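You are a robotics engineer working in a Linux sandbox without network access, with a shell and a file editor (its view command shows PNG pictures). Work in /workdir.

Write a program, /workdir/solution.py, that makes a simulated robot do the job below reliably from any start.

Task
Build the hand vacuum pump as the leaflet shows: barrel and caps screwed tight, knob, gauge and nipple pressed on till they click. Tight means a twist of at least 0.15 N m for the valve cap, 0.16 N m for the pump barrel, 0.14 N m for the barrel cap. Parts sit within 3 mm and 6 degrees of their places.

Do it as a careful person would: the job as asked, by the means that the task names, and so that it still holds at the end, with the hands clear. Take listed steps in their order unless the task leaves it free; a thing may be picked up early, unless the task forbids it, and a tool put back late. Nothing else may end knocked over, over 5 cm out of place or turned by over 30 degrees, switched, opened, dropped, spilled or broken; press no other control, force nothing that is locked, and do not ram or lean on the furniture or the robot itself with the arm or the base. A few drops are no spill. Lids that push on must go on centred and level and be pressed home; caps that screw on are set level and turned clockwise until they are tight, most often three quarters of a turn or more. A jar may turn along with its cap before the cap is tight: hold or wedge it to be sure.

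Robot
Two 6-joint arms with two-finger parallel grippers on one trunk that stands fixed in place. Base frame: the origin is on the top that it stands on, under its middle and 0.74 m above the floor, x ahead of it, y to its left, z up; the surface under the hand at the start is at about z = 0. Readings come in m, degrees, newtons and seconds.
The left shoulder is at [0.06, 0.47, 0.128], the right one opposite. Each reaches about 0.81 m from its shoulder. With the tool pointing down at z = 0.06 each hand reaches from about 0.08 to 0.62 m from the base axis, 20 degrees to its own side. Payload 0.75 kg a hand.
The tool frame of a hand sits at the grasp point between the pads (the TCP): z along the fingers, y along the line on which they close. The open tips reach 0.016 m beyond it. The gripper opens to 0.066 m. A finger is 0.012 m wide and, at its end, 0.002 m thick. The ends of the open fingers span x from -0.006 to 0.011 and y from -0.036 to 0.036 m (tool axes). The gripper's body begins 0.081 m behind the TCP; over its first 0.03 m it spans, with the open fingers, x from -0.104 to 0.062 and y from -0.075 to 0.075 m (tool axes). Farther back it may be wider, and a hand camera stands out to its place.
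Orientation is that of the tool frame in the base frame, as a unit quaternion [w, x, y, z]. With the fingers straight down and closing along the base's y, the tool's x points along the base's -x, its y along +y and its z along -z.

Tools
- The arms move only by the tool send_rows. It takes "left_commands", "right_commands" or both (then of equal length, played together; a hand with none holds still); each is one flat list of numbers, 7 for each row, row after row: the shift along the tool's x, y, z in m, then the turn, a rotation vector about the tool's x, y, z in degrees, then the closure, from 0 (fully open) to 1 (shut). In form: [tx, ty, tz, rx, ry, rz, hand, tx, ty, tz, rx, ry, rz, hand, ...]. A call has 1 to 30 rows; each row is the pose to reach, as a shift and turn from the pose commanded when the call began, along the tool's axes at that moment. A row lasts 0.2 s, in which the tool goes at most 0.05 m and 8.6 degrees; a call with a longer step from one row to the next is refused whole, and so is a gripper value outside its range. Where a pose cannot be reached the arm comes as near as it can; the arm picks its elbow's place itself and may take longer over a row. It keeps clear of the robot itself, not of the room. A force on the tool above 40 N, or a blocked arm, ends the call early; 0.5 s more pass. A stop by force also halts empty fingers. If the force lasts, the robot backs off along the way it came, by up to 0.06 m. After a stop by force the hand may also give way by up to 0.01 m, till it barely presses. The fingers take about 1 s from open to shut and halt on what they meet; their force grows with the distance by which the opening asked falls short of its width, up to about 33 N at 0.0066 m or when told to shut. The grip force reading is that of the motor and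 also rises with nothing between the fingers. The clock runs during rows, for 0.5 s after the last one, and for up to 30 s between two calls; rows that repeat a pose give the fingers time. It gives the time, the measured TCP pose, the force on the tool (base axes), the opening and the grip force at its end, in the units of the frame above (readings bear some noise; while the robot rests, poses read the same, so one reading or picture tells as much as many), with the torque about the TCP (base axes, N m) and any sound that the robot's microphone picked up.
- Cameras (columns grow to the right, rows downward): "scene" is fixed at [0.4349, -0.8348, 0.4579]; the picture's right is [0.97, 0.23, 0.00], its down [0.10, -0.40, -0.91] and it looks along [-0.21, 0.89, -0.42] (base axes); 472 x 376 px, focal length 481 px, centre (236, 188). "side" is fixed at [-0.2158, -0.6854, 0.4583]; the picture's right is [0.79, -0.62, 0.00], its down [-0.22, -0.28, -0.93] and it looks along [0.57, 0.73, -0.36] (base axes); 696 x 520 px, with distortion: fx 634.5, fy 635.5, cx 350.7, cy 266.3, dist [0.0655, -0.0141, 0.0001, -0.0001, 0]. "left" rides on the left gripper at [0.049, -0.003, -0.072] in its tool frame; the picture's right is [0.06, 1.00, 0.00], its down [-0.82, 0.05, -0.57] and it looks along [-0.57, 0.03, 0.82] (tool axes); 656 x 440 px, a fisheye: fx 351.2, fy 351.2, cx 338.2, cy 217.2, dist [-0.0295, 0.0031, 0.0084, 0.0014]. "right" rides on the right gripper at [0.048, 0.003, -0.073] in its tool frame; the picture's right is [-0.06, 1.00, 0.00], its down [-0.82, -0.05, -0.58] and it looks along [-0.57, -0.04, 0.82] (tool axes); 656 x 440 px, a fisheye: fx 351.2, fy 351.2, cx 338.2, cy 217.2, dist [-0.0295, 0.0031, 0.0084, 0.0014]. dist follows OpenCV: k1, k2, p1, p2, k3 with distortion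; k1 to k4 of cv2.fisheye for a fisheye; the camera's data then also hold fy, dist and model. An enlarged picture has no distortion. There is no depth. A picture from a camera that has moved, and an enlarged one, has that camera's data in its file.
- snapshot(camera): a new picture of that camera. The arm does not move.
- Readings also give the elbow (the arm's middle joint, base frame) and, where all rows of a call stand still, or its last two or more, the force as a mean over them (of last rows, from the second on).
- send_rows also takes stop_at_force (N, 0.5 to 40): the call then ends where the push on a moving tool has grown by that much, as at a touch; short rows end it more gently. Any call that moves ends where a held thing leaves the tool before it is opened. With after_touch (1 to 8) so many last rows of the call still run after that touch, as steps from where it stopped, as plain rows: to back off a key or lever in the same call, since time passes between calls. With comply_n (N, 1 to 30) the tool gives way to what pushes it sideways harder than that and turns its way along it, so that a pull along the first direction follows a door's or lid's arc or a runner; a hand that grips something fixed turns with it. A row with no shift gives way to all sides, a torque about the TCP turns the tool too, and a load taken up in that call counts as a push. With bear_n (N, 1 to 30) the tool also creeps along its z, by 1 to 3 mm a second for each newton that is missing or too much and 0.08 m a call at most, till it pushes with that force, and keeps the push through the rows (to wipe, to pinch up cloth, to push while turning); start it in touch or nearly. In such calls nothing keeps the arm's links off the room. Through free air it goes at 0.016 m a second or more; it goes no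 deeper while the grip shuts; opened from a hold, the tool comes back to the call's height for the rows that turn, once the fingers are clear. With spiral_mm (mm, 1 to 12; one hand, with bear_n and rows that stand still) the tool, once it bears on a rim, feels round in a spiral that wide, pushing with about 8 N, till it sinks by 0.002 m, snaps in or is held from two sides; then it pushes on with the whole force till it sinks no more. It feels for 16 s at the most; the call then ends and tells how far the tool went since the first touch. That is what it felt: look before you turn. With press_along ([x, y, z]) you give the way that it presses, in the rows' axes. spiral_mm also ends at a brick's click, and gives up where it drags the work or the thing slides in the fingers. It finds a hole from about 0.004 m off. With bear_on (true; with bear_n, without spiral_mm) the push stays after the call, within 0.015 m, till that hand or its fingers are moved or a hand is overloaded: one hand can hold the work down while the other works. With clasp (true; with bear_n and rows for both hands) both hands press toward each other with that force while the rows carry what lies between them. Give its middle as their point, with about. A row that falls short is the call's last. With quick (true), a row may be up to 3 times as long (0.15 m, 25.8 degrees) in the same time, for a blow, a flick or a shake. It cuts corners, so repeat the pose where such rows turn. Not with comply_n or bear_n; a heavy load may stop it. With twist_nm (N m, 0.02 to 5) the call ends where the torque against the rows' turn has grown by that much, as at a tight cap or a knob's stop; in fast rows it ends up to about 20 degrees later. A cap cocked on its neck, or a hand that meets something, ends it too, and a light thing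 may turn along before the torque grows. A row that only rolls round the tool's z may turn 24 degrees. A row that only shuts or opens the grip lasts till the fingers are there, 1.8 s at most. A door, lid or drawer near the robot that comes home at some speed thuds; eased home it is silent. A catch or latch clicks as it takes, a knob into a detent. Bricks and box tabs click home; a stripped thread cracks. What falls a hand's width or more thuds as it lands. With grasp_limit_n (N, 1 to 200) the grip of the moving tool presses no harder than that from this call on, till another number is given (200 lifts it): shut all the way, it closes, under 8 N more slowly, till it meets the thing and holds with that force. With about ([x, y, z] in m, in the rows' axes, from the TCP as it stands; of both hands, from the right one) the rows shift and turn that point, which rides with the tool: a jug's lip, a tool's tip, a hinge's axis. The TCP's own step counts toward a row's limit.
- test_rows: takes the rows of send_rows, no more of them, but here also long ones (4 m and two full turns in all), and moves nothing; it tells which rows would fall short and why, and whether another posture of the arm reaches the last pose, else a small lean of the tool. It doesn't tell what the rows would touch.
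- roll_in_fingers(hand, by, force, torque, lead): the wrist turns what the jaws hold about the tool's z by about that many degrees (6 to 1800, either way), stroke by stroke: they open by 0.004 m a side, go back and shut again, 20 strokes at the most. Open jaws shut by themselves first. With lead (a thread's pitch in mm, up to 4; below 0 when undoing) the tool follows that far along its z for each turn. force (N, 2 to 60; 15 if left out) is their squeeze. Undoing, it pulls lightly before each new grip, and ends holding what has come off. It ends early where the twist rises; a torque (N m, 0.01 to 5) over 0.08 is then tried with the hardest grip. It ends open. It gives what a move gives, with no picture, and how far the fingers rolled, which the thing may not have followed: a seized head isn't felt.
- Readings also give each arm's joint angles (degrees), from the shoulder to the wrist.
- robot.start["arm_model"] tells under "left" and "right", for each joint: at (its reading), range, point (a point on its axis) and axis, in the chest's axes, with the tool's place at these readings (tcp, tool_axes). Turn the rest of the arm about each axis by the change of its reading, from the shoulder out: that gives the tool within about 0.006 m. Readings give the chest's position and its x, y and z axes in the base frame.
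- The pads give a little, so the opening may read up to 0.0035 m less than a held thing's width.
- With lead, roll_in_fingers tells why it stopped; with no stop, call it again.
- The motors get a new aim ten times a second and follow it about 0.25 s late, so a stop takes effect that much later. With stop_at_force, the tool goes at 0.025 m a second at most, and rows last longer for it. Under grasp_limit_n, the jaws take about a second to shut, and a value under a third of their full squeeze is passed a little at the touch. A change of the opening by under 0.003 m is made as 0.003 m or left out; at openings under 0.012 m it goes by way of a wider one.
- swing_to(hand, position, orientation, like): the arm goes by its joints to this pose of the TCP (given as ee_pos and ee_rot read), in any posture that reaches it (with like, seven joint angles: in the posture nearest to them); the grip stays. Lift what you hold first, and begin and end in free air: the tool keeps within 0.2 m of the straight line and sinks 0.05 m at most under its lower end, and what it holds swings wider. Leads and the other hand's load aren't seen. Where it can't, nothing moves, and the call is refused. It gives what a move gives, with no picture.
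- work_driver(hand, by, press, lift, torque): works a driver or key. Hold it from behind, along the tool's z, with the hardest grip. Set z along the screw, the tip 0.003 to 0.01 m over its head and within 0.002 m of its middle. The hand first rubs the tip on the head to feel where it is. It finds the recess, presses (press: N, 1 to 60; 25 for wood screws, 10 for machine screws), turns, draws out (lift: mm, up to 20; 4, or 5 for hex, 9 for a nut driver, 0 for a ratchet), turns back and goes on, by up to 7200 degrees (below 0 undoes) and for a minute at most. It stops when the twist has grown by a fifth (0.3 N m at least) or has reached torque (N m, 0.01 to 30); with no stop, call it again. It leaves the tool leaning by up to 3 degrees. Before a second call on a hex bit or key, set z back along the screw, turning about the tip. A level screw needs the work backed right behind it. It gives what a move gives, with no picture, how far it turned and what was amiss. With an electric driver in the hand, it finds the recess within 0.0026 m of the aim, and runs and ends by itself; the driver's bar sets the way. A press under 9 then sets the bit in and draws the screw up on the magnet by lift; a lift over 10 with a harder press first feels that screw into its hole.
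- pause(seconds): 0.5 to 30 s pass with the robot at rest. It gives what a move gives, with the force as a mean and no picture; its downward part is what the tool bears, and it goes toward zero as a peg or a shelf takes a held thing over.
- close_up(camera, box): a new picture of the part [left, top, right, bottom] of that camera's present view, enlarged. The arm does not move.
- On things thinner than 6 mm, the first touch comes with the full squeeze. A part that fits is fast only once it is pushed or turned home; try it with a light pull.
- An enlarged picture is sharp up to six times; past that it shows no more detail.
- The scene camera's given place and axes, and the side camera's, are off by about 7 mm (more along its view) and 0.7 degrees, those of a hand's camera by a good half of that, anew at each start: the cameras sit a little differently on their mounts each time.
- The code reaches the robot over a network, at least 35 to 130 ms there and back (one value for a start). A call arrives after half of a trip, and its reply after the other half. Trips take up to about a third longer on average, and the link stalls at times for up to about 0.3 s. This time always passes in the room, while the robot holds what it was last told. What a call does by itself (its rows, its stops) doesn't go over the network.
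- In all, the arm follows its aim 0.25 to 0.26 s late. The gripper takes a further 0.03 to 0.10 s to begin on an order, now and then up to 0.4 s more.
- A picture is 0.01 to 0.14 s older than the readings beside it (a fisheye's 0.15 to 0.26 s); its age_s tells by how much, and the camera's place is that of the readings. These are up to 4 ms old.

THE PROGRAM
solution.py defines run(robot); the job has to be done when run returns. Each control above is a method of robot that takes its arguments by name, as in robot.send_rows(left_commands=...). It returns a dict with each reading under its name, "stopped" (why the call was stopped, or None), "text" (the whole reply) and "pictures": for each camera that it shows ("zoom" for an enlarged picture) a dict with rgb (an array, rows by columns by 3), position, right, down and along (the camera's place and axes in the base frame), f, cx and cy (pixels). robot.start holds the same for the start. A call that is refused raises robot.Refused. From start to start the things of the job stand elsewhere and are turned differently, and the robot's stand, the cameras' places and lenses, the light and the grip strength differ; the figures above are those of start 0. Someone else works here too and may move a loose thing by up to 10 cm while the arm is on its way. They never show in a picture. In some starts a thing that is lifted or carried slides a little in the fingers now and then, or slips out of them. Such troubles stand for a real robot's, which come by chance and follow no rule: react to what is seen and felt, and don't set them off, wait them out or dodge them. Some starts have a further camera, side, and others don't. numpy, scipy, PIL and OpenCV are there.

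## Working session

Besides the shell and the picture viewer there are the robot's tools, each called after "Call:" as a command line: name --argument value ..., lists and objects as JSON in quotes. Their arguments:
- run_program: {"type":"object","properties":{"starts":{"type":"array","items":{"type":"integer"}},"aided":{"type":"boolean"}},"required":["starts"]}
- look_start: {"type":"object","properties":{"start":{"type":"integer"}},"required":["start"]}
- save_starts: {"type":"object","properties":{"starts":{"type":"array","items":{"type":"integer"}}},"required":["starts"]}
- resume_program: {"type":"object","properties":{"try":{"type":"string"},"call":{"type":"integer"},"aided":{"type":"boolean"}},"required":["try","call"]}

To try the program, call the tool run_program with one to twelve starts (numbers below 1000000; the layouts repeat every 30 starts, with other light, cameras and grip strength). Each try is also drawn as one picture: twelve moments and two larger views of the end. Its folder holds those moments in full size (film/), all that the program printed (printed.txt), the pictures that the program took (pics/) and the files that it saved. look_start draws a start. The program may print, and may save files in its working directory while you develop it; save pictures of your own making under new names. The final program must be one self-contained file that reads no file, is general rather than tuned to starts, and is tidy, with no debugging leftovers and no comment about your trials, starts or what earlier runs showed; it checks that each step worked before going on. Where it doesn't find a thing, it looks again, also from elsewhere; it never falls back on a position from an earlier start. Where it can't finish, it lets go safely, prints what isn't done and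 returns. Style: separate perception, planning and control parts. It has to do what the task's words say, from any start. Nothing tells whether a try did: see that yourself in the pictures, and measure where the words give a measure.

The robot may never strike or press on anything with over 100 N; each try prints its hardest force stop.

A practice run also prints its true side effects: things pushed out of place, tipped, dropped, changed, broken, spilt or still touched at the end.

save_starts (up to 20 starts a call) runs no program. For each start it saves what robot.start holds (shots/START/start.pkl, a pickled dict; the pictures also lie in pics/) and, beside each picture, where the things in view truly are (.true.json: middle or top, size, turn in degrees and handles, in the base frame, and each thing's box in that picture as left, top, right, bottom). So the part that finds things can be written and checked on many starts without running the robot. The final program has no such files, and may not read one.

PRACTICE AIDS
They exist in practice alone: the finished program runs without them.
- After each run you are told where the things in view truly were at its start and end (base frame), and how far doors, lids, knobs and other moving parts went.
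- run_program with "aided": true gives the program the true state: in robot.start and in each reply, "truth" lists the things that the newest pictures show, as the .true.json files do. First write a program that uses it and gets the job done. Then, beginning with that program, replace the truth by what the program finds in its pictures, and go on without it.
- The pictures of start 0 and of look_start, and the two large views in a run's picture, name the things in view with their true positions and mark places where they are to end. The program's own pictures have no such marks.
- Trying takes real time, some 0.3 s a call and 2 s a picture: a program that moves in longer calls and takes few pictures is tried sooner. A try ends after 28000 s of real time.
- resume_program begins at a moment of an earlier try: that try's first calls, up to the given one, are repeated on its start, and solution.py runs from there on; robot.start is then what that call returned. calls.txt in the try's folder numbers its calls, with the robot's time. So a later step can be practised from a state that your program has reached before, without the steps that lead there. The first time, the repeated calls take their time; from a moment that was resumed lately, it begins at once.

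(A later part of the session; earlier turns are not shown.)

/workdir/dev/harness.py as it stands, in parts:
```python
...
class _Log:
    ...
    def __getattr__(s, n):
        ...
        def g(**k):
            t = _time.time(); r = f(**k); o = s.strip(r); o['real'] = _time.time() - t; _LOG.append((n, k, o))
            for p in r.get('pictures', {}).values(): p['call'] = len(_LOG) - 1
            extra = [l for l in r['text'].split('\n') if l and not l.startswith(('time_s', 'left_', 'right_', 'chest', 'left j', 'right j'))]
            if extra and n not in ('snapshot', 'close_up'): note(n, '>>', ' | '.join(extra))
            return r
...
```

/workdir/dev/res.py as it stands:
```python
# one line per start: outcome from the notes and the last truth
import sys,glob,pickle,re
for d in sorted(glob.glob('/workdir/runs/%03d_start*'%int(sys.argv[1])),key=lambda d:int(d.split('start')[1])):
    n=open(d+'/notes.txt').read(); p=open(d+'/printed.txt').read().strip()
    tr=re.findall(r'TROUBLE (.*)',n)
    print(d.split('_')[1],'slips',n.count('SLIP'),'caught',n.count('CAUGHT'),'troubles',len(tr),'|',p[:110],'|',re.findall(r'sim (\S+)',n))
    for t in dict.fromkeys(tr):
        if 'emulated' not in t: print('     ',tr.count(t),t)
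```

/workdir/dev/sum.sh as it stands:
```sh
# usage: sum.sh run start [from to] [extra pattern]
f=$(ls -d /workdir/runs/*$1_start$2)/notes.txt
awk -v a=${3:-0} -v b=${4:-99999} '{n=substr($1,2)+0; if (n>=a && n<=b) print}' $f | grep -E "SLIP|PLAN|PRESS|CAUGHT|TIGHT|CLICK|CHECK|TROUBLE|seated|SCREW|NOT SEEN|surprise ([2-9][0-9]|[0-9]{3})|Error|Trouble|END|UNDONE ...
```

Call:
run_program --starts '[130,131,132,133,134,135,136,137,138,139,140,141]' --aided true

```text
start 130: the program ran to its end; ended at 1092 s after 725 calls; force stops 0; side effects: none; picture: runs/034_start130/film.png
truly, at the start (base frame, m): pump foot middle [0.344, -0.006, 0.018], turned -7.0 degrees; air filter middle [0.267, 0.214, 0.017], turned -90.0 degrees; inlet valve middle [0.355, 0.213, 0.017], turned -90.0 degrees; outlet valve middle [0.443, 0.213, 0.017], turned -90.0 degrees; piston spring middle [0.27, -0.182, 0.025], turned -90.0 degrees; piston middle [0.446, -0.182, 0.041], turned -90.0 degrees; valve cap middle [0.326, 0.462, 0.015], turned -173.0 degrees; valve cap middle [0.356, 0.309, 0.019], turned -90.0 degrees; pump barrel middle [0.446, -0.278, 0.049], turned -90.0 degrees; barrel cap middle [0.358, -0.278, 0.014], turned -90.0 degrees; pump knob middle [0.358, -0.182, 0.021], turned -90.0 degrees; vacuum gauge middle [0.27, -0.278, 0.019], turned -90.0 degrees; hose nipple middle [0.444, 0.309, 0.021], turned -90.0 degrees; pump valve tray middle [0.368, 0.261, 0.006], turned -90.0 degrees; hand pump leaflet middle [0.627, 0.31, 0.133], turned -90.0 degrees; pump barrel tray middle [0.37, -0.23, 0.006], turned -90.0 degrees
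truly, at the end (base frame, m): pump foot middle [0.344, -0.005, 0.018], turned -7.0 degrees; air filter middle [0.346, 0.013, 0.031], turned -97.0 degrees; inlet valve middle [0.279, 0.025, 0.031], turned -74.0 degrees; outlet valve middle [0.414, 0.009, 0.031], turned -129.0 degrees; piston spring middle [0.347, 0.013, 0.055], turned -25.0 degrees; piston middle [0.346, 0.013, 0.113], turned -67.0 degrees; valve cap middle [0.414, 0.009, 0.034], turned 106.0 degrees; valve cap middle [0.279, 0.026, 0.034], turned -122.0 degrees; pump barrel middle [0.346, 0.013, 0.063], turned -76.0 degrees; barrel cap middle [0.346, 0.013, 0.106], turned -77.0 degrees; pump knob middle [0.346, 0.013, 0.153], turned -96.0 degrees; vacuum gauge middle [0.379, -0.047, 0.039], turned 150.0 degrees; hose nipple middle [0.301, -0.037, 0.042], turned -73.0 degrees; dishcloth middle [0.323, -0.57, 0.018], its own corners [[0.313, -0.483, 0.003], [0.255, -0.606, 0.001], [0.365, -0.666, 0.001], [0.408, -0.456, 0.001]], 29% lying open; pump valve tray middle [0.368, 0.261, 0.006], turned -90.0 degrees; pump barrel tray middle [0.37, -0.23, 0.006], turned -90.0 degrees

start 131: the program ran to its end; ended at 1056 s after 701 calls; force stops 0; side effects: none; picture: runs/034_start131/film.png
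truly, at the start (base frame, m): pump foot middle [0.351, 0.094, 0.018], turned -60.0 degrees; air filter middle [0.27, 0.292, 0.017], turned -90.0 degrees; inlet valve middle [0.358, 0.292, 0.017], turned -90.0 degrees; outlet valve middle [0.446, 0.292, 0.017], turned -90.0 degrees; piston spring middle [0.27, -0.132, 0.025], turned -90.0 degrees; piston middle [0.446, -0.132, 0.041], turned -90.0 degrees; valve cap middle [0.294, 0.418, 0.019], turned 45.0 degrees; valve cap middle [0.358, 0.388, 0.019], turned -90.0 degrees; pump barrel middle [0.446, -0.228, 0.049], turned -90.0 degrees; barrel cap middle [0.358, -0.228, 0.014], turned -90.0 degrees; pump knob middle [0.358, -0.132, 0.021], turned -90.0 degrees; vacuum gauge middle [0.27, -0.228, 0.019], turned -90.0 degrees; hose nipple middle [0.446, 0.388, 0.021], turned -90.0 degrees; dishcloth middle [0.322, -0.521, 0.018], its own corners [[0.313, -0.433, 0.003], [0.255, -0.556, 0.001], [0.365, -0.616, 0.001], [0.408, -0.407, 0.001]], 29% lying open; pump valve tray middle [0.37, 0.34, 0.006], turned -90.0 degrees; hand pump leaflet middle [0.627, 0.36, 0.133], turned -90.0 degrees
truly, at the end (base frame, m): pump foot middle [0.351, 0.093, 0.018], turned -60.0 degrees; air filter middle [0.367, 0.102, 0.031], turned -160.0 degrees; inlet valve middle [0.337, 0.163, 0.031], turned -137.0 degrees; outlet valve middle [0.405, 0.045, 0.031], turned 174.0 degrees; piston spring middle [0.368, 0.102, 0.055], turned -129.0 degrees; piston middle [0.368, 0.103, 0.113], turned 44.0 degrees; valve cap middle [0.405, 0.046, 0.034], turned -96.0 degrees; valve cap middle [0.337, 0.164, 0.034], turned -180.0 degrees; pump barrel middle [0.367, 0.103, 0.063], turned -55.0 degrees; barrel cap middle [0.367, 0.103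, 0.106], turned 111.0 degrees; pump knob middle [0.368, 0.103, 0.153], turned -156.0 degrees; vacuum gauge middle [0.339, 0.04, 0.039], turned -38.0 degrees; hose nipple middle [0.3, 0.108, 0.042], turned -135.0 degrees; dishcloth middle [0.322, -0.521, 0.018], its own corners [[0.313, -0.433, 0.003], [0.255, -0.556, 0.001], [0.365, -0.616, 0.001], [0.408, -0.407, 0.001]], 29% lying open; pump valve tray middle [0.37, 0.34, 0.006], turned -90.0 degrees; pump barrel tray middle [0.37, -0.18, 0.006], turned -90.0 degrees

start 132: the program ran to its end; ended at 1174 s after 770 calls; force stops 0; side effects: none; picture: runs/034_start132/film.png
truly, at the start (base frame, m): pump foot middle [0.329, -0.02, 0.018], turned -6.0 degrees; air filter middle [0.255, 0.175, 0.017], turned -88.0 degrees; inlet valve middle [0.343, 0.178, 0.017], turned -88.0 degrees; outlet valve middle [0.431, 0.181, 0.017], turned -88.0 degrees; piston spring middle [0.27, -0.232, 0.025], turned -90.0 degrees; piston middle [0.446, -0.232, 0.041], turned -90.0 degrees; valve cap middle [0.254, 0.385, 0.015], turned -54.0 degrees; valve cap middle [0.34, 0.274, 0.019], turned -88.0 degrees; pump barrel middle [0.446, -0.328, 0.049], turned -90.0 degrees; barrel cap middle [0.358, -0.328, 0.014], turned -90.0 degrees; pump knob middle [0.358, -0.232, 0.021], turned -90.0 degrees; vacuum gauge middle [0.27, -0.328, 0.019], turned -90.0 degrees; hose nipple middle [0.428, 0.277, 0.021], turned -88.0 degrees; pump valve tray middle [0.353, 0.226, 0.006], turned -88.0 degrees; pump barrel tray middle [0.37, -0.28, 0.006], turned -90.0 degrees; hand pump leaflet middle [0.632, 0.267, 0.133], turned -91.0 degrees
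truly, at the end (base frame, m): pump foot middle [0.329, -0.021, 0.018], turned -6.0 degrees; air filter middle [0.331, -0.002, 0.031], turned -94.0 degrees; inlet valve middle [0.264, 0.009, 0.031], turned -69.0 degrees; outlet valve middle [0.4, -0.005, 0.031], turned -128.0 degrees; piston spring middle [0.331, -0.002, 0.055], turned 99.0 degrees; piston middle [0.331, -0.002, 0.113], turned -71.0 degrees; valve cap middle [0.399, -0.005, 0.034], turned -117.0 degrees; valve cap middle [0.264, 0.01, 0.034], turned -112.0 degrees; pump barrel middle [0.331, -0.002, 0.063], turned -64.0 degrees; barrel cap middle [0.331, -0.002, 0.106], turned -66.0 degrees; pump knob middle [0.331, -0.002, 0.153], turned -77.0 degrees; vacuum gauge middle [0.365, -0.062, 0.039], turned 159.0 degrees; hose nipple middle [0.288, -0.053, 0.042], turned 173.0 degrees; dishcloth middle [0.322, -0.621, 0.018], its own corners [[0.313, -0.533, 0.003], [0.255, -0.656, 0.001], [0.365, -0.716, 0.001], [0.408, -0.507, 0.001]], 29% lying open; pump barrel tray middle [0.37, -0.28, 0.006], turned -90.0 degrees; pump valve tray middle [0.353, 0.227, 0.006], turned -88.0 degrees

start 133: the program ran to its end; ended at 1050 s after 707 calls; force stops 0; side effects: none; picture: runs/034_start133/film.png
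truly, at the start (base frame, m): pump foot middle [0.353, -0.054, 0.018], turned -163.0 degrees; air filter middle [0.22, 0.192, 0.017], turned -90.0 degrees; inlet valve middle [0.308, 0.192, 0.017], turned -90.0 degrees; outlet valve middle [0.396, 0.192, 0.017], turned -90.0 degrees; piston spring middle [0.22, -0.232, 0.025], turned -90.0 degrees; piston middle [0.396, -0.232, 0.041], turned -90.0 degrees; valve cap middle [0.257, 0.315, 0.019], turned -144.0 degrees; valve cap middle [0.308, 0.288, 0.019], turned -90.0 degrees; pump barrel middle [0.396, -0.328, 0.049], turned -90.0 degrees; barrel cap middle [0.308, -0.328, 0.014], turned -90.0 degrees; pump knob middle [0.308, -0.232, 0.021], turned -90.0 degrees; vacuum gauge middle [0.22, -0.328, 0.019], turned -90.0 degrees; hose nipple middle [0.396, 0.288, 0.021], turned -90.0 degrees; pump valve tray middle [0.32, 0.24, 0.006], turned -90.0 degrees; hand pump leaflet middle [0.585, 0.237, 0.133], turned -90.0 degrees; pump barrel tray middle [0.32, -0.28, 0.006], turned -90.0 degrees
truly, at the end (base frame, m): pump foot middle [0.353, -0.054, 0.018], turned -163.0 degrees; air filter middle [0.359, -0.073, 0.031], turned -111.0 degrees; inlet valve middle [0.425, -0.057, 0.031], turned -139.0 degrees; outlet valve middle [0.296, -0.097, 0.031], turned -99.0 degrees; piston spring middle [0.359, -0.073, 0.055], turned -73.0 degrees; piston middle [0.359, -0.072, 0.113], turned -54.0 degrees; valve cap middle [0.295, -0.097, 0.034], turned -147.0 degrees; valve cap middle [0.425, -0.056, 0.034], turned -17.0 degrees; pump barrel middle [0.359, -0.072, 0.063], turned -16.0 degrees; barrel cap middle [0.359, -0.072, 0.106], turned -65.0 degrees; pump knob middle [0.359, -0.072, 0.153], turned -61.0 degrees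; vacuum gauge middle [0.304, -0.031, 0.039], turned -1.0 degrees; hose nipple middle [0.378, -0.008, 0.042], turned 62.0 degrees; dishcloth middle [0.273, -0.62, 0.018], its own corners [[0.263, -0.533, 0.003], [0.205, -0.656, 0.001], [0.315, -0.716, 0.001], [0.358, -0.506, 0.001]], 29% lying open; pump barrel tray middle [0.32, -0.28, 0.006], turned -90.0 degrees; pump valve tray middle [0.32, 0.24, 0.006], turned -90.0 degrees

start 134: the program ran to its end; ended at 1068 s after 703 calls; force stops 0; side effects: none; picture: runs/034_start134/film.png
truly, at the start (base frame, m): pump foot middle [0.348, 0.085, 0.018], turned 87.0 degrees; air filter middle [0.25, 0.265, 0.017], turned -89.0 degrees; inlet valve middle [0.338, 0.266, 0.017], turned -89.0 degrees; outlet valve middle [0.426, 0.267, 0.017], turned -89.0 degrees; piston spring middle [0.27, -0.132, 0.025], turned -90.0 degrees; piston middle [0.446, -0.132, 0.041], turned -90.0 degrees; valve cap middle [0.283, 0.498, 0.015], turned 25.0 degrees; valve cap middle [0.337, 0.362, 0.019], turned -89.0 degrees; pump barrel middle [0.446, -0.228, 0.049], turned -90.0 degrees; barrel cap middle [0.358, -0.228, 0.014], turned -90.0 degrees; pump knob middle [0.358, -0.132, 0.021], turned -90.0 degrees; vacuum gauge middle [0.27, -0.228, 0.019], turned -90.0 degrees; hose nipple middle [0.425, 0.363, 0.021], turned -89.0 degrees; dishcloth middle [0.322, -0.521, 0.018], its own corners [[0.313, -0.433, 0.003], [0.255, -0.556, 0.001], [0.365, -0.616, 0.001], [0.408, -0.407, 0.001]], 29% lying open; pump valve tray middle [0.35, 0.314, 0.006], turned -89.0 degrees; hand pump leaflet middle [0.625, 0.372, 0.133], turned -89.0 degrees
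truly, at the end (base frame, m): pump foot middle [0.347, 0.085, 0.018], turned 87.0 degrees; air filter middle [0.329, 0.087, 0.031], turned -86.0 degrees; inlet valve middle [0.321, 0.018, 0.031], turned -74.0 degrees; outlet valve middle [0.329, 0.154, 0.031], turned -137.0 degrees; piston spring middle [0.328, 0.086, 0.055], turned -93.0 degrees; piston middle [0.328, 0.086, 0.113], turned -74.0 degrees; valve cap middle [0.329, 0.154, 0.034], turned -96.0 degrees; valve cap middle [0.32, 0.019, 0.034], turned -119.0 degrees; pump barrel middle [0.328, 0.086, 0.063], turned -73.0 degrees; barrel cap middle [0.328, 0.086, 0.106], turned 110.0 degrees; pump knob middle [0.328, 0.086, 0.153], turned 144.0 degrees; vacuum gauge middle [0.387, 0.123, 0.039], turned -153.0 degrees; hose nipple middle [0.382, 0.045, 0.042], turned 124.0 degrees; dishcloth middle [0.322, -0.521, 0.018], its own corners [[0.313, -0.433, 0.003], [0.255, -0.556, 0.001], [0.365, -0.616, 0.001], [0.408, -0.407, 0.001]], 29% lying open; pump valve tray middle [0.35, 0.314, 0.006], turned -89.0 degrees; pump barrel tray middle [0.37, -0.18, 0.006], turned -90.0 degrees

start 135: the program ran to its end; ended at 1001 s after 670 calls; force stops 0; side effects: none; picture: runs/034_start135/film.png
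truly, at the start (base frame, m): pump foot middle [0.38, -0.081, 0.018], turned -156.0 degrees; air filter middle [0.27, 0.142, 0.017], turned -90.0 degrees; inlet valve middle [0.358, 0.142, 0.017], turned -90.0 degrees; outlet valve middle [0.446, 0.142, 0.017], turned -90.0 degrees; piston spring middle [0.263, -0.29, 0.025], turned -89.0 degrees; piston middle [0.439, -0.287, 0.041], turned -89.0 degrees; valve cap middle [0.154, 0.21, 0.015], turned -113.0 degrees; valve cap middle [0.358, 0.238, 0.019], turned -90.0 degrees; pump barrel middle [0.44, -0.383, 0.049], turned -89.0 degrees; barrel cap middle [0.352, -0.384, 0.014], turned -89.0 degrees; pump knob middle [0.351, -0.288, 0.021], turned -89.0 degrees; vacuum gauge middle [0.264, -0.385, 0.019], turned -89.0 degrees; hose nipple middle [0.446, 0.238, 0.021], turned -90.0 degrees; pump valve tray middle [0.37, 0.19, 0.006], turned -90.0 degrees; hand pump leaflet middle [0.627, 0.21, 0.133], turned -90.0 degrees; pump barrel tray middle [0.363, -0.336, 0.006], turned -89.0 degrees
truly, at the end (base frame, m): pump foot middle [0.38, -0.082, 0.018], turned -157.0 degrees; air filter middle [0.387, -0.1, 0.031], turned -102.0 degrees; inlet valve middle [0.452, -0.076, 0.031], turned -67.0 degrees; outlet valve middle [0.327, -0.13, 0.031], turned -79.0 degrees; piston spring middle [0.387, -0.1, 0.055], turned -54.0 degrees; piston middle [0.387, -0.1, 0.113], turned -36.0 degrees; valve cap middle [0.327, -0.13, 0.034], turned -40.0 degrees; valve cap middle [0.452, -0.076, 0.034], turned -119.0 degrees; pump barrel middle [0.388, -0.099, 0.063], turned -17.0 degrees; barrel cap middle [0.388, -0.099, 0.106], turned -38.0 degrees; pump knob middle [0.387, -0.1, 0.153], turned -42.0 degrees; vacuum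 gauge middle [0.329, -0.064, 0.039], turned 28.0 degrees; hose nipple middle [0.4, -0.033, 0.042], turned -85.0 degrees; pump barrel tray middle [0.363, -0.336, 0.006], turned -89.0 degrees; dishcloth middle [0.323, -0.67, 0.018], its own corners [[0.313, -0.583, 0.003], [0.255, -0.706, 0.001], [0.365, -0.766, 0.001], [0.408, -0.556, 0.001]], 29% lying open; pump valve tray middle [0.37, 0.19, 0.006], turned -90.0 degrees

start 136: the program ran to its end; ended at 1122 s after 731 calls; force stops 0; side effects: none; picture: runs/034_start136/film.png
truly, at the start (base frame, m): pump foot middle [0.346, 0.08, 0.018], turned -89.0 degrees; air filter middle [0.27, 0.292, 0.017], turned -90.0 degrees; inlet valve middle [0.358, 0.292, 0.017], turned -90.0 degrees; outlet valve middle [0.446, 0.292, 0.017], turned -90.0 degrees; piston spring middle [0.27, -0.132, 0.025], turned -90.0 degrees; piston middle [0.446, -0.132, 0.041], turned -90.0 degrees; valve cap middle [0.309, 0.372, 0.019], turned -19.0 degrees; valve cap middle [0.358, 0.388, 0.019], turned -90.0 degrees; pump barrel middle [0.446, -0.228, 0.049], turned -90.0 degrees; barrel cap middle [0.358, -0.228, 0.014], turned -90.0 degrees; pump knob middle [0.358, -0.132, 0.021], turned -90.0 degrees; vacuum gauge middle [0.27, -0.228, 0.019], turned -90.0 degrees; hose nipple middle [0.446, 0.388, 0.021], turned -90.0 degrees; dishcloth middle [0.322, -0.521, 0.018], its own corners [[0.313, -0.433, 0.003], [0.255, -0.556, 0.001], [0.365, -0.616, 0.001], [0.408, -0.407, 0.001]], 29% lying open; pump valve tray middle [0.37, 0.34, 0.006], turned -90.0 degrees; pump barrel tray middle [0.37, -0.18, 0.006], turned -90.0 degrees
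truly, at the end (base frame, m): pump foot middle [0.346, 0.08, 0.018], turned -90.0 degrees; air filter middle [0.365, 0.08, 0.031], turned -142.0 degrees; inlet valve middle [0.369, 0.148, 0.031], turned -165.0 degrees; outlet valve middle [0.369, 0.012, 0.031], turned -51.0 degrees; piston spring middle [0.365, 0.079, 0.055], turned -147.0 degrees; piston middle [0.365, 0.081, 0.113], turned 49.0 degrees; valve cap middle [0.369, 0.148, 0.034], turned -128.0 degrees; valve cap middle [0.369, 0.012, 0.034], turned -119.0 degrees; pump barrel middle [0.365, 0.08, 0.063], turned -59.0 degrees; barrel cap middle [0.365, 0.08, 0.106], turned -119.0 degrees; pump knob middle [0.365, 0.081, 0.153], turned -17.0 degrees; vacuum gauge middle [0.309, 0.04, 0.039], turned 66.0 degrees; hose nipple middle [0.309, 0.118, 0.042], turned 178.0 degrees; dishcloth middle [0.322, -0.521, 0.018], its own corners [[0.313, -0.433, 0.003], [0.255, -0.556, 0.001], [0.365, -0.616, 0.001], [0.408, -0.407, 0.001]], 29% lying open; pump valve tray middle [0.37, 0.34, 0.006], turned -90.0 degrees; pump barrel tray middle [0.37, -0.18, 0.006], turned -90.0 degrees

start 137: the program ran to its end; ended at 727 s after 543 calls; force stops 1, the hardest at 40 N; side effects: none; picture: runs/034_start137/film.png
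truly, at the start (base frame, m): pump foot middle [0.38, -0.007, 0.018], turned 106.0 degrees; air filter middle [0.217, 0.191, 0.017], turned -90.0 degrees; inlet valve middle [0.305, 0.191, 0.017], turned -90.0 degrees; outlet valve middle [0.393, 0.191, 0.017], turned -90.0 degrees; piston spring middle [0.22, -0.232, 0.025], turned -90.0 degrees; piston middle [0.396, -0.232, 0.041], turned -90.0 degrees; valve cap middle [0.194, 0.281, 0.019], turned 143.0 degrees; valve cap middle [0.305, 0.287, 0.019], turned -90.0 degrees; pump barrel middle [0.396, -0.328, 0.049], turned -90.0 degrees; barrel cap middle [0.308, -0.328, 0.014], turned -90.0 degrees; pump knob middle [0.308, -0.232, 0.021], turned -90.0 degrees; vacuum gauge middle [0.22, -0.328, 0.019], turned -90.0 degrees; hose nipple middle [0.393, 0.287, 0.021], turned -90.0 degrees; pump valve tray middle [0.317, 0.239, 0.006], turned -90.0 degrees; pump barrel tray middle [0.32, -0.28, 0.006], turned -90.0 degrees; hand pump leaflet middle [0.577, 0.26, 0.133], turned -90.0 degrees
truly, at the end (base frame, m): pump foot middle [0.378, -0.009, 0.018], turned 107.0 degrees; air filter middle [0.359, -0.014, 0.031], turned -58.0 degrees; inlet valve middle [0.375, -0.081, 0.031], turned -133.0 degrees; outlet valve middle [0.336, 0.05, 0.031], turned -107.0 degrees; piston spring middle [-0.041, -0.149, 0.016], turned -160.0 degrees; piston middle [0.399, -0.232, 0.041], turned -89.0 degrees; valve cap middle [0.336, 0.05, 0.034], turned 110.0 degrees; valve cap middle [0.375, -0.08, 0.034], turned -1.0 degrees; pump barrel middle [0.226, -0.236, 0.049], turned 3.0 degrees; barrel cap middle [0.308, -0.328, 0.014], turned -90.0 degrees; pump knob middle [0.308, -0.232, 0.021], turned -90.0 degrees; vacuum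 gauge middle [0.22, -0.328, 0.019], turned -90.0 degrees; hose nipple middle [0.393, 0.287, 0.021], turned -90.0 degrees; dishcloth middle [0.273, -0.62, 0.018], its own corners [[0.263, -0.533, 0.003], [0.205, -0.656, 0.001], [0.315, -0.716, 0.001], [0.358, -0.506, 0.001]], 29% lying open; pump barrel tray middle [0.32, -0.28, 0.006], turned -90.0 degrees; pump valve tray middle [0.317, 0.239, 0.006], turned -90.0 degrees
Stopped, since no arm can stand the piston spring up.  Not done: pump barrel, piston, barrel cap, pump knob, hose nipple, vacuum gauge.

start 138: the program ran to its end; ended at 1091 s after 754 calls; force stops 0; side effects: none; picture: runs/034_start138/film.png
truly, at the start (base frame, m): pump foot middle [0.325, -0.05, 0.018], turned 117.0 degrees; air filter middle [0.263, 0.145, 0.017], turned -88.0 degrees; inlet valve middle [0.351, 0.148, 0.017], turned -88.0 degrees; outlet valve middle [0.439, 0.15, 0.017], turned -88.0 degrees; piston spring middle [0.27, -0.282, 0.025], turned -90.0 degrees; piston middle [0.446, -0.282, 0.041], turned -90.0 degrees; valve cap middle [0.23, 0.247, 0.019], turned -32.0 degrees; valve cap middle [0.349, 0.244, 0.019], turned -88.0 degrees; pump barrel middle [0.446, -0.378, 0.049], turned -90.0 degrees; barrel cap middle [0.358, -0.378, 0.014], turned -90.0 degrees; pump knob middle [0.358, -0.282, 0.021], turned -90.0 degrees; vacuum gauge middle [0.27, -0.378, 0.019], turned -90.0 degrees; hose nipple middle [0.437, 0.246, 0.021], turned -88.0 degrees; pump valve tray middle [0.362, 0.196, 0.006], turned -88.0 degrees; pump barrel tray middle [0.37, -0.33, 0.006], turned -90.0 degrees; hand pump leaflet middle [0.627, 0.21, 0.133], turned -90.0 degrees
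truly, at the end (base frame, m): pump foot middle [0.325, -0.05, 0.018], turned 117.0 degrees; air filter middle [0.309, -0.059, 0.031], turned -86.0 degrees; outlet valve middle [0.274, 0.0, 0.031], turned -105.0 degrees; piston spring middle [0.308, -0.059, 0.055], turned -102.0 degrees; piston middle [0.308, -0.058, 0.113], turned -57.0 degrees; valve cap middle [0.274, 0.001, 0.034], turned -67.0 degrees; valve cap middle [0.335, -0.121, 0.034], turned 10.0 degrees; pump barrel middle [0.308, -0.058, 0.063], turned -48.0 degrees; barrel cap middle [0.308, -0.058, 0.106], turned -48.0 degrees; pump knob middle [0.308, -0.058, 0.153], turned -82.0 degrees; vacuum gauge middle [0.34, 0.003, 0.039], turned 5.0 degrees; hose nipple middle [0.375, -0.067, 0.042], turned -120.0 degrees; pump barrel tray middle [0.37, -0.33, 0.006], turned -90.0 degrees; dishcloth middle [0.323, -0.67, 0.018], its own corners [[0.313, -0.583, 0.003], [0.255, -0.706, 0.001], [0.365, -0.766, 0.001], [0.408, -0.556, 0.001]], 29% lying open; pump valve tray middle [0.362, 0.196, 0.006], turned -88.0 degrees

start 139: the program ran to its end; ended at 999 s after 669 calls; force stops 0; side effects: none; picture: runs/034_start139/film.png
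truly, at the start (base frame, m): pump foot middle [0.314, -0.115, 0.018], turned -76.0 degrees; air filter middle [0.263, 0.088, 0.017], turned -91.0 degrees; inlet valve middle [0.351, 0.086, 0.017], turned -91.0 degrees; outlet valve middle [0.439, 0.085, 0.017], turned -91.0 degrees; piston spring middle [0.27, -0.332, 0.025], turned -90.0 degrees; piston middle [0.446, -0.332, 0.041], turned -90.0 degrees; valve cap middle [0.14, 0.135, 0.015], turned 13.0 degrees; valve cap middle [0.352, 0.182, 0.019], turned -91.0 degrees; pump barrel middle [0.446, -0.428, 0.049], turned -90.0 degrees; barrel cap middle [0.358, -0.428, 0.014], turned -90.0 degrees; pump knob middle [0.358, -0.332, 0.021], turned -90.0 degrees; vacuum gauge middle [0.27, -0.428, 0.019], turned -90.0 degrees; hose nipple middle [0.44, 0.181, 0.021], turned -91.0 degrees; pump valve tray middle [0.364, 0.134, 0.006], turned -91.0 degrees; hand pump leaflet middle [0.631, 0.158, 0.133], turned -90.0 degrees; pump barrel tray middle [0.37, -0.38, 0.006], turned -90.0 degrees
truly, at the end (base frame, m): pump foot middle [0.314, -0.115, 0.018], turned -76.0 degrees; air filter middle [0.333, -0.11, 0.031], turned -129.0 degrees; inlet valve middle [0.319, -0.044, 0.031], turned -132.0 degrees; outlet valve middle [0.353, -0.175, 0.031], turned -32.0 degrees; piston spring middle [0.332, -0.11, 0.055], turned -63.0 degrees; piston middle [0.332, -0.11, 0.113], turned -68.0 degrees; valve cap middle [0.353, -0.175, 0.034], turned 1.0 degrees; valve cap middle [0.32, -0.043, 0.034], turned -169.0 degrees; pump barrel middle [0.332, -0.11, 0.063], turned -68.0 degrees; barrel cap middle [0.332, -0.11, 0.106], turned -69.0 degrees; pump knob middle [0.332, -0.11, 0.153], turned -73.0 degrees; vacuum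 gauge middle [0.288, -0.163, 0.039], turned 92.0 degrees; hose nipple middle [0.269, -0.087, 0.042], turned 157.0 degrees; pump barrel tray middle [0.37, -0.38, 0.006], turned -90.0 degrees; dishcloth middle [0.322, -0.721, 0.018], its own corners [[0.313, -0.633, 0.003], [0.255, -0.756, 0.001], [0.365, -0.816, 0.001], [0.408, -0.607, 0.001]], 29% lying open; pump valve tray middle [0.364, 0.134, 0.006], turned -91.0 degrees

start 140: the program ran to its end; ended at 1120 s after 751 calls; force stops 0; side effects: none; picture: runs/034_start140/film.png
truly, at the start (base frame, m): pump foot middle [0.291, -0.001, 0.018], turned 153.0 degrees; air filter middle [0.22, 0.192, 0.017], turned -90.0 degrees; inlet valve middle [0.308, 0.192, 0.017], turned -90.0 degrees; outlet valve middle [0.396, 0.192, 0.017], turned -90.0 degrees; piston spring middle [0.22, -0.232, 0.025], turned -90.0 degrees; piston middle [0.396, -0.232, 0.041], turned -90.0 degrees; valve cap middle [0.12, 0.252, 0.015], turned -124.0 degrees; valve cap middle [0.308, 0.288, 0.019], turned -90.0 degrees; pump barrel middle [0.396, -0.328, 0.049], turned -90.0 degrees; barrel cap middle [0.308, -0.328, 0.014], turned -90.0 degrees; pump knob middle [0.308, -0.232, 0.021], turned -90.0 degrees; vacuum gauge middle [0.22, -0.328, 0.019], turned -90.0 degrees; hose nipple middle [0.396, 0.288, 0.021], turned -90.0 degrees; pump valve tray middle [0.32, 0.24, 0.006], turned -90.0 degrees; pump barrel tray middle [0.32, -0.28, 0.006], turned -90.0 degrees; hand pump leaflet middle [0.582, 0.27, 0.133], turned -90.0 degrees
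truly, at the end (base frame, m): pump foot middle [0.291, -0.001, 0.018], turned 153.0 degrees; air filter middle [0.282, -0.018, 0.031], turned -56.0 degrees; inlet valve middle [0.341, -0.053, 0.031], turned 127.0 degrees; outlet valve middle [0.22, 0.008, 0.031], turned -82.0 degrees; piston spring middle [0.282, -0.018, 0.055], turned -76.0 degrees; piston middle [0.282, -0.018, 0.113], turned -62.0 degrees; valve cap middle [0.219, 0.009, 0.034], turned -95.0 degrees; valve cap middle [0.341, -0.052, 0.034], turned 146.0 degrees; pump barrel middle [0.282, -0.018, 0.063], turned -142.0 degrees; barrel cap middle [0.282, -0.018, 0.106], turned -95.0 degrees; pump knob middle [0.282, -0.018, 0.153], turned -67.0 degrees; vacuum gauge middle [0.271, 0.05, 0.039], turned 139.0 degrees; hose nipple middle [0.341, 0.015, 0.042], turned -11.0 degrees; dishcloth middle [0.273, -0.62, 0.018], its own corners [[0.263, -0.533, 0.003], [0.205, -0.656, 0.001], [0.315, -0.716, 0.001], [0.358, -0.506, 0.001]], 29% lying open; pump barrel tray middle [0.32, -0.28, 0.006], turned -90.0 degrees; pump valve tray middle [0.32, 0.24, 0.006], turned -90.0 degrees

start 141: the program ran to its end; ended at 1085 s after 724 calls; force stops 0; side effects: none; picture: runs/034_start141/film.png
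truly, at the start (base frame, m): pump foot middle [0.335, -0.101, 0.018], turned 2.0 degrees; air filter middle [0.268, 0.088, 0.017], turned -90.0 degrees; inlet valve middle [0.356, 0.088, 0.017], turned -90.0 degrees; outlet valve middle [0.444, 0.088, 0.017], turned -90.0 degrees; piston spring middle [0.27, -0.332, 0.025], turned -90.0 degrees; piston middle [0.446, -0.332, 0.041], turned -90.0 degrees; valve cap middle [0.268, 0.184, 0.019], turned -90.0 degrees; valve cap middle [0.356, 0.184, 0.019], turned -90.0 degrees; pump barrel middle [0.446, -0.428, 0.049], turned -90.0 degrees; barrel cap middle [0.358, -0.428, 0.014], turned -90.0 degrees; pump knob middle [0.358, -0.332, 0.021], turned -90.0 degrees; vacuum gauge middle [0.27, -0.428, 0.019], turned -90.0 degrees; hose nipple middle [0.444, 0.184, 0.021], turned -90.0 degrees; pump valve tray middle [0.368, 0.136, 0.006], turned -90.0 degrees; hand pump leaflet middle [0.627, 0.16, 0.133], turned -90.0 degrees; pump barrel tray middle [0.37, -0.38, 0.006], turned -90.0 degrees
truly, at the end (base frame, m): pump foot middle [0.335, -0.101, 0.018], turned 2.0 degrees; inlet valve middle [0.267, -0.081, 0.031], turned -137.0 degrees; outlet valve middle [0.402, -0.076, 0.031], turned -113.0 degrees; piston spring middle [0.334, -0.082, 0.055], turned -73.0 degrees; piston middle [0.334, -0.082, 0.113], turned -73.0 degrees; valve cap middle [0.402, -0.076, 0.034], turned -91.0 degrees; valve cap middle [0.266, -0.081, 0.034], turned -130.0 degrees; pump barrel middle [0.334, -0.082, 0.063], turned -48.0 degrees; barrel cap middle [0.334, -0.082, 0.106], turned -68.0 degrees; pump knob middle [0.334, -0.082, 0.153], turned -62.0 degrees; vacuum gauge middle [0.376, -0.137, 0.039], turned -167.0 degrees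; hose nipple middle [0.298, -0.14, 0.042], turned -57.0 degrees; pump barrel tray middle [0.37, -0.38, 0.006], turned -90.0 degrees; dishcloth middle [0.323, -0.72, 0.018], its own corners [[0.313, -0.633, 0.003], [0.255, -0.756, 0.001], [0.365, -0.816, 0.001], [0.408, -0.606, 0.001]], 29% lying open; pump valve tray middle [0.368, 0.136, 0.006], turned -90.0 degrees
```

```bash
cd /workdir; python3 dev/res.py 34; W=170 sh dev/sum.sh 034 137 330 600 "in hand|lowered|gripped|send_rows|stray|confirm" | head -70
```

```text
start130 slips 0 caught 0 troubles 1 |  | ['1091.8']
      1 the pump barrel wasn't where it had been
start131 slips 0 caught 0 troubles 0 |  | ['1056.1']
start132 slips 0 caught 0 troubles 1 |  | ['1173.5']
      1 the piston spring wasn't where it had been
start133 slips 0 caught 1 troubles 0 |  | ['1050.3']
start134 slips 0 caught 0 troubles 0 |  | ['1067.8']
start135 slips 0 caught 0 troubles 0 |  | ['1000.9']
start136 slips 0 caught 0 troubles 1 |  | ['1122.3']
      1 the air filter wasn't where it had been
start137 slips 0 caught 10 troubles 12 | Stopped, since no arm can stand the piston spring up.  Not done: pump barrel, piston, barrel cap, pump knob, h | ['726.6']
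      1 the pump barrel didn't go into its place
      1 the piston spring wasn't where it had been
      10 no arm can stand the piston spring up
start138 slips 0 caught 0 troubles 6 |  | ['1091.2']
      1 the inlet valve wasn't where it had been
      1 the outlet valve wasn't where it had been
      2 the valve cap wasn't where it had been
      1 the air filter wasn't where it had been
      1 the hose nipple wasn't where it had been
start139 slips 0 caught 0 troubles 0 |  | ['998.5']
start140 slips 0 caught 0 troubles 7 |  | ['1119.7']
      1 the inlet valve wasn't where it had been
      1 the outlet valve wasn't where it had been
      1 the valve cap wasn't where it had been
      1 the air filter wasn't where it had been
      2 the pump barrel wasn't where it had been
      1 the piston wasn't where it had been
start141 slips 0 caught 0 troubles 0 |  | ['1084.8']
[330] send_rows >> stops so far: 1, the hardest at 40 N
[331] send_rows >> stops so far: 1, the hardest at 40 N
[333] foot right support 0.53 n 600 miss [-0.11 -0.27 2.87] [0.19 0.03 0.00] surprise 47 46
[334] CHECK air filter match 0.98 [0.34 0.20 -1.13] tilt 0.0 TRUE air filter [2.00 -1.00 -1.00] z 18 tilt 1
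[334] PLAN piston spring right cost 0.1 pitch 8 take 54 give 16
[335] send_rows >> stops so far: 1, the hardest at 40 N
[336] send_rows >> stops so far: 1, the hardest at 40 N
[339] confirm piston spring match 0.82 [-4.15 4.66 -2.07] [222.92 -232.40 1.93] tilt 0.6 TRUE piston spring [3.00 -0.00 -3.00] z 4 tilt 0
[340] send_rows >> stops so far: 1, the hardest at 40 N
[343] confirm piston spring match 0.71 [1.01 2.01 -2.36] [223.98 -230.17 -0.43] tilt 0.2 TRUE piston spring [4.00 2.00 -5.00] z 4 tilt 0
[344] send_rows >> stops so far: 1, the hardest at 40 N
[345] send_rows >> stops so far: 1, the hardest at 40 N
[346] send_rows >> stops so far: 1, the hardest at 40 N
[347] send_rows >> stops so far: 1, the hardest at 40 N
[348] send_rows >> stops so far: 1, the hardest at 40 N
[348] gripped piston spring 29.9
[349] send_rows >> stops so far: 1, the hardest at 40 N
[350] send_rows >> stops so far: 1, the hardest at 40 N
[353] in hand piston spring match 0.72 [-0.37 -0.21 -0.02] [-0.18 0.20]
[354] send_rows >> stops so far: 1, the hardest at 40 N
[357] in hand piston spring match 0.72 [0.15 -0.06 -1.13] [-0.05 0.20]
[358] send_rows >> stops so far: 1, the hardest at 40 N
[359] send_rows >> stops so far: 1, the hardest at 40 N
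[360] send_rows >> stops so far: 1, the hardest at 40 N
[360] lowered piston spring 33.2 rest 34.0
[361] send_rows >> stops so far: 1, the hardest at 40 N
[361] seated piston spring 28.0 rest 34.0 attempt 0 force 4
[362] send_rows >> stops so far: 1, the hardest at 40 N
[363] send_rows >> stops so far: 1, the hardest at 40 N
[364] send_rows >> stops so far: 1, the hardest at 40 N
[367] CHECK piston spring match 0.88 [-1.62 -1.29 1.79] tilt 0.2 TRUE piston spring [2.00 0.00 1.00] z 34 tilt 0
[367] PLAN pump barrel right cost 0.1 pitch 8 take 22 give 66
[368] send_rows >> stops so far: 1, the hardest at 40 N
[369] send_rows >> stops so far: 1, the hardest at 40 N
[372] confirm pump barrel match 0.87 [1.48 5.29 -1.47] [401.04 -327.77 2.53] tilt 0.6 TRUE pump barrel [5.00 0.00 -1.00] z 4 tilt 0
[373] send_rows >> stops so far: 1, the hardest at 40 N
[376] confirm pump barrel match 0.88 [0.48 0.04 0.06] [401.09 -327.95 2.59] tilt 0.6 TRUE pump barrel [5.00 -0.00 -1.00] z 4 tilt 0
[377] send_rows >> stops so far: 1, the hardest at 40 N
[378] send_rows >> stops so far: 1, the hardest at 40 N
[379] send_rows >> stops so far: 1, the hardest at 40 N
[380] send_rows >> stops so far: 1, the hardest at 40 N
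[381] send_rows >> stops so far: 1, the hardest at 40 N
[382] send_rows >> stops so far: 1, the hardest at 40 N
[382] gripped pump barrel 40.8
[383] send_rows >> stops so far: 1, the hardest at 40 N
[384] send_rows >> stops so far: 1, the hardest at 40 N
[389] in hand pump barrel match 0.29 [-2.47 -0.46 -11.30] [-0.09 -0.09]
[390] send_rows >> stops so far: 1, the hardest at 40 N
[395] in hand pump barrel match 0.25 [-1.51 0.33 -9.24] [-0.18 0.38]
[396] send_rows >> stops so far: 1, the hardest at 40 N
[397] send_rows >> stops so far: 1, the hardest at 40 N
[398] send_rows >> stops so far: 1, the hardest at 40 N
[399] send_rows >> stops so far: 1, the hardest at 40 N
[400] send_rows >> stops so far: 1, the hardest at 40 N
[400] lowered pump barrel 64.9 rest 24.0
[401] send_rows >> stops so far: 1, the hardest at 40 N
[401] CAUGHT pump barrel 64.7 rim 33.6 attempt 0 force 8
[402] send_rows >> stops so far: 1, the hardest at 40 N
[407] in hand pump barrel match 0.14 [-1.17 0.03 -1.78] [-0.10 0.15]
[408] send_rows >> stops so far: 1, the hardest at 40 N
[409] send_rows >> stops so far: 1, the hardest at 40 N
[409] lowered pump barrel 64.6 rest 24.0
[410] send_rows >> stops so far: 1, the hardest at 40 N
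[410] CAUGHT pump barrel 64.6 rim 33.6 attempt 1 force 8
[411] send_rows >> stops so far: 1, the hardest at 40 N
[416] in hand pump barrel match 0.15 [-1.00 0.23 -2.52] [0.01 0.27]
[417] send_rows >> stops so far: 1, the hardest at 40 N
[418] send_rows >> stops so far: 1, the hardest at 40 N
[419] send_rows >> stops so far: 1, the hardest at 40 N
[419] lowered pump barrel 54.5 rest 24.0
```

```bash
cd /workdir; sed -i "s/'left j', 'right j'))/'left j', 'right j', 'stops so far'))/" dev/harness.py; grep -v "stops so far: 1, the hardest at 40 N$" runs/034_start137/notes.txt | grep -n "40 N" | head -3 | cut -c1-250; awk '{n=substr($1,2)+0; if (n>=376 && n<=400) print}' runs/034_start137/notes.txt | grep -v "stops so" | sed -E 's/ +/ /g; s/\[ /[/g' | cut -c1-160; cat dev/w1.py; cd dev; python3 w1.py 34 137 376 387 388 389 393 394
```

```text
251:[328] send_rows >> stops so far: 1, the hardest at 40 N | stopped in row 2 (right hand): the force on the tool passed its limit at 40 N (the readings are from after the stop); the commanded pose is now the measured one
[376] confirm pump barrel match 0.88 [0.48 0.04 0.06] [401.09 -327.95 2.59] tilt 0.6 TRUE pump barrel [5.00 -0.00 -1.00] z 4 tilt 0
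[377] glide right [-1.45 -1.07 0.42] [0.08 -0.02 0.04] z 109.4 F [1.40 -1.00 3.30] 
[378] glide right [0.30 0.38 0.06] [0.05 -0.14 0.00] z 93.2 F [1.20 -0.20 4.40] 
[379] glide right [-0.32 -0.38 -0.35] [0.05 -0.01 0.22] z 80.9 F [1.60 1.20 4.30] 
[380] glide right [0.14 -0.03 -0.37] [0.11 0.01 -0.21] z 74.0 F [1.40 -0.60 3.50] 
[381] glide right [0.06 0.18 0.45] [0.12 0.01 -0.19] z 69.9 F [1.90 0.00 4.00] 
[382] gripped pump barrel 40.8
[383] glide right [-0.63 -0.25 -0.04] [-0.29 0.26 -0.09] z 99.0 F [0.30 0.40 -6.40] 
[384] move right [361.54 -17.05 180.79] az 66 [0.32 0.48 -3.78]
[386] foot right support 0.53 n 345 miss [0.22 0.11 -0.23] [-0.14 0.02 0.01] surprise 0 0
[388] other guess 0.19 against 0.12 [1.94 1.55 -8.61]
[389] other guess 0.29 against 0.12 [1.96 0.43 -14.30]
[389] in hand pump barrel match 0.29 [-2.47 -0.46 -11.30] [-0.09 -0.09]
[390] glide right [0.72 -0.61 -2.56] [-0.64 -0.11 0.02] z 150.5 F [7.60 12.80 1.70] 
[392] foot right support 0.58 n 365 miss [-0.06 0.10 0.08] [-0.07 0.11 0.02] surprise 0 0
[394] other guess 0.25 against 0.09 [1.57 1.45 -13.65]
[395] other guess 0.25 against 0.25 [0.06 0.25 -3.10]
[395] in hand pump barrel match 0.25 [-1.51 0.33 -9.24] [-0.18 0.38]
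[396] glide right [0.59 0.09 -5.10] [-0.38 -0.06 -0.01] z 143.0 F [9.80 16.80 0.70] 
[397] glide right [0.38 0.09 -5.02] [-0.36 0.10 0.02] z 140.1 F [9.90 16.20 1.00] 
[398] glide right [0.56 0.63 -3.21] [-0.22 -0.08 -0.10] z 134.5 F [8.40 13.10 0.70] 
[399] glide right [0.76 0.15 1.31] [0.00 -0.21 -0.07] z 132.0 F [9.10 13.10 3.70] 
[400] glide right [1.04 0.77 8.32] [0.60 -0.50 0.18] z 132.0 F [1.80 1.10 12.70] 
[400] lowered pump barrel 64.9 rest 24.0
from an import *
d=rundir(sys.argv[1],sys.argv[2])[0]; L,T=read(d); calls=[int(a) for a in sys.argv[3:]]; ims=[]
for kind,i,k in T:
    if kind=='examine' and i in calls:
        v=mkview(d,k['view']); part=[s.part for s in STEPS if abs(s.part.shape.radius-k['radius'])<1e-6 and abs(s.part.shape.height-k['height'])<1e-6][0]
        im=bgr(v,0.8); b=Body(part.shape,k['pose']); m=b.outline(v.eye); m=m[v.shows(m.points)]
        for p in v.pixels(m.points): cv2.circle(im,tuple(np.round(p).astype(int).tolist()),2,(0,255,0),-1)
        im=cv2.resize(im,(330,330),interpolation=cv2.INTER_AREA); ims.append(label(im,'%d %.2f %.2f'%(i,*k['match'])))
        print(i,k['match'],(k['pose']-k['guess'])[:3,3]/MM,'tilt',tilt_of(k['pose'])/DEG, 'eye', apply(inv(k['pose']),v.eye)/MM)
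sheet(ims,min(4,len(ims)))
for i in calls:
    for t in L[i][2].get('truth',[]) or []:
        if t['name']==part.name: print(i,t)
376 [np.float64(0.8783655349990737), np.float64(0.8784704512796848)] [ 0.48  0.04  0.06] tilt 0.6241928847030708 eye [-64.21 -27.64 188.80]
387 [np.float64(0.11626418996776464), np.float64(0.1891845915118264)] [-2.42 -3.47  3.05] tilt 1.5247986018842814 eye [-58.57  -2.08 135.04]
388 [np.float64(0.18764036794329084), np.float64(0.20585844693575192)] [-0.55 -1.80  0.44] tilt 1.3531855858078936 eye [-60.68  -0.77 143.84]
389 [np.float64(0.29337190555749626), np.float64(0.30908208791771846)] [-0.54 -2.65  0.74] tilt 1.0298264742310526 eye [-59.24  -0.11 149.85]
393 [np.float64(0.08660372799673077), np.float64(0.18470192534881966)] [-2.26 -2.39  4.42] tilt 0.6387934331485827 eye [-58.75  -1.93 134.42]
394 [np.float64(0.24732698803227968), np.float64(0.21911328319699583)] [-0.88 -1.35 -3.23] tilt 1.0696988400577565 eye [-61.82  -1.19 147.45]
376 {'name': 'pump barrel', 'centre': [0.396, -0.328, 0.049], 'size': [0.047, 0.047, 0.09], 'yaw': -90.0, 'tilt': 0, 'foot_top_z': [0.004, 0.094]}
387 {'name': 'pump barrel', 'centre': [0.359, -0.019, 0.129], 'size': [0.047, 0.047, 0.09], 'yaw': -41.0, 'tilt': 4, 'foot_top_z': [0.081, 0.176]}
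388 {'name': 'pump barrel', 'centre': [0.359, -0.019, 0.129], 'size': [0.047, 0.047, 0.09], 'yaw': -41.0, 'tilt': 4, 'foot_top_z': [0.081, 0.176]}
389 {'name': 'pump barrel', 'centre': [0.359, -0.019, 0.129], 'size': [0.047, 0.047, 0.09], 'yaw': -41.0, 'tilt': 4, 'foot_top_z': [0.081, 0.176]}
393 {'name': 'pump barrel', 'centre': [0.361, -0.015, 0.098], 'size': [0.047, 0.047, 0.09], 'yaw': -39.0, 'tilt': 3, 'foot_top_z': [0.051, 0.145]}
394 {'name': 'pump barrel', 'centre': [0.361, -0.015, 0.098], 'size': [0.047, 0.047, 0.09], 'yaw': -39.0, 'tilt': 3, 'foot_top_z': [0.051, 0.145]}
```

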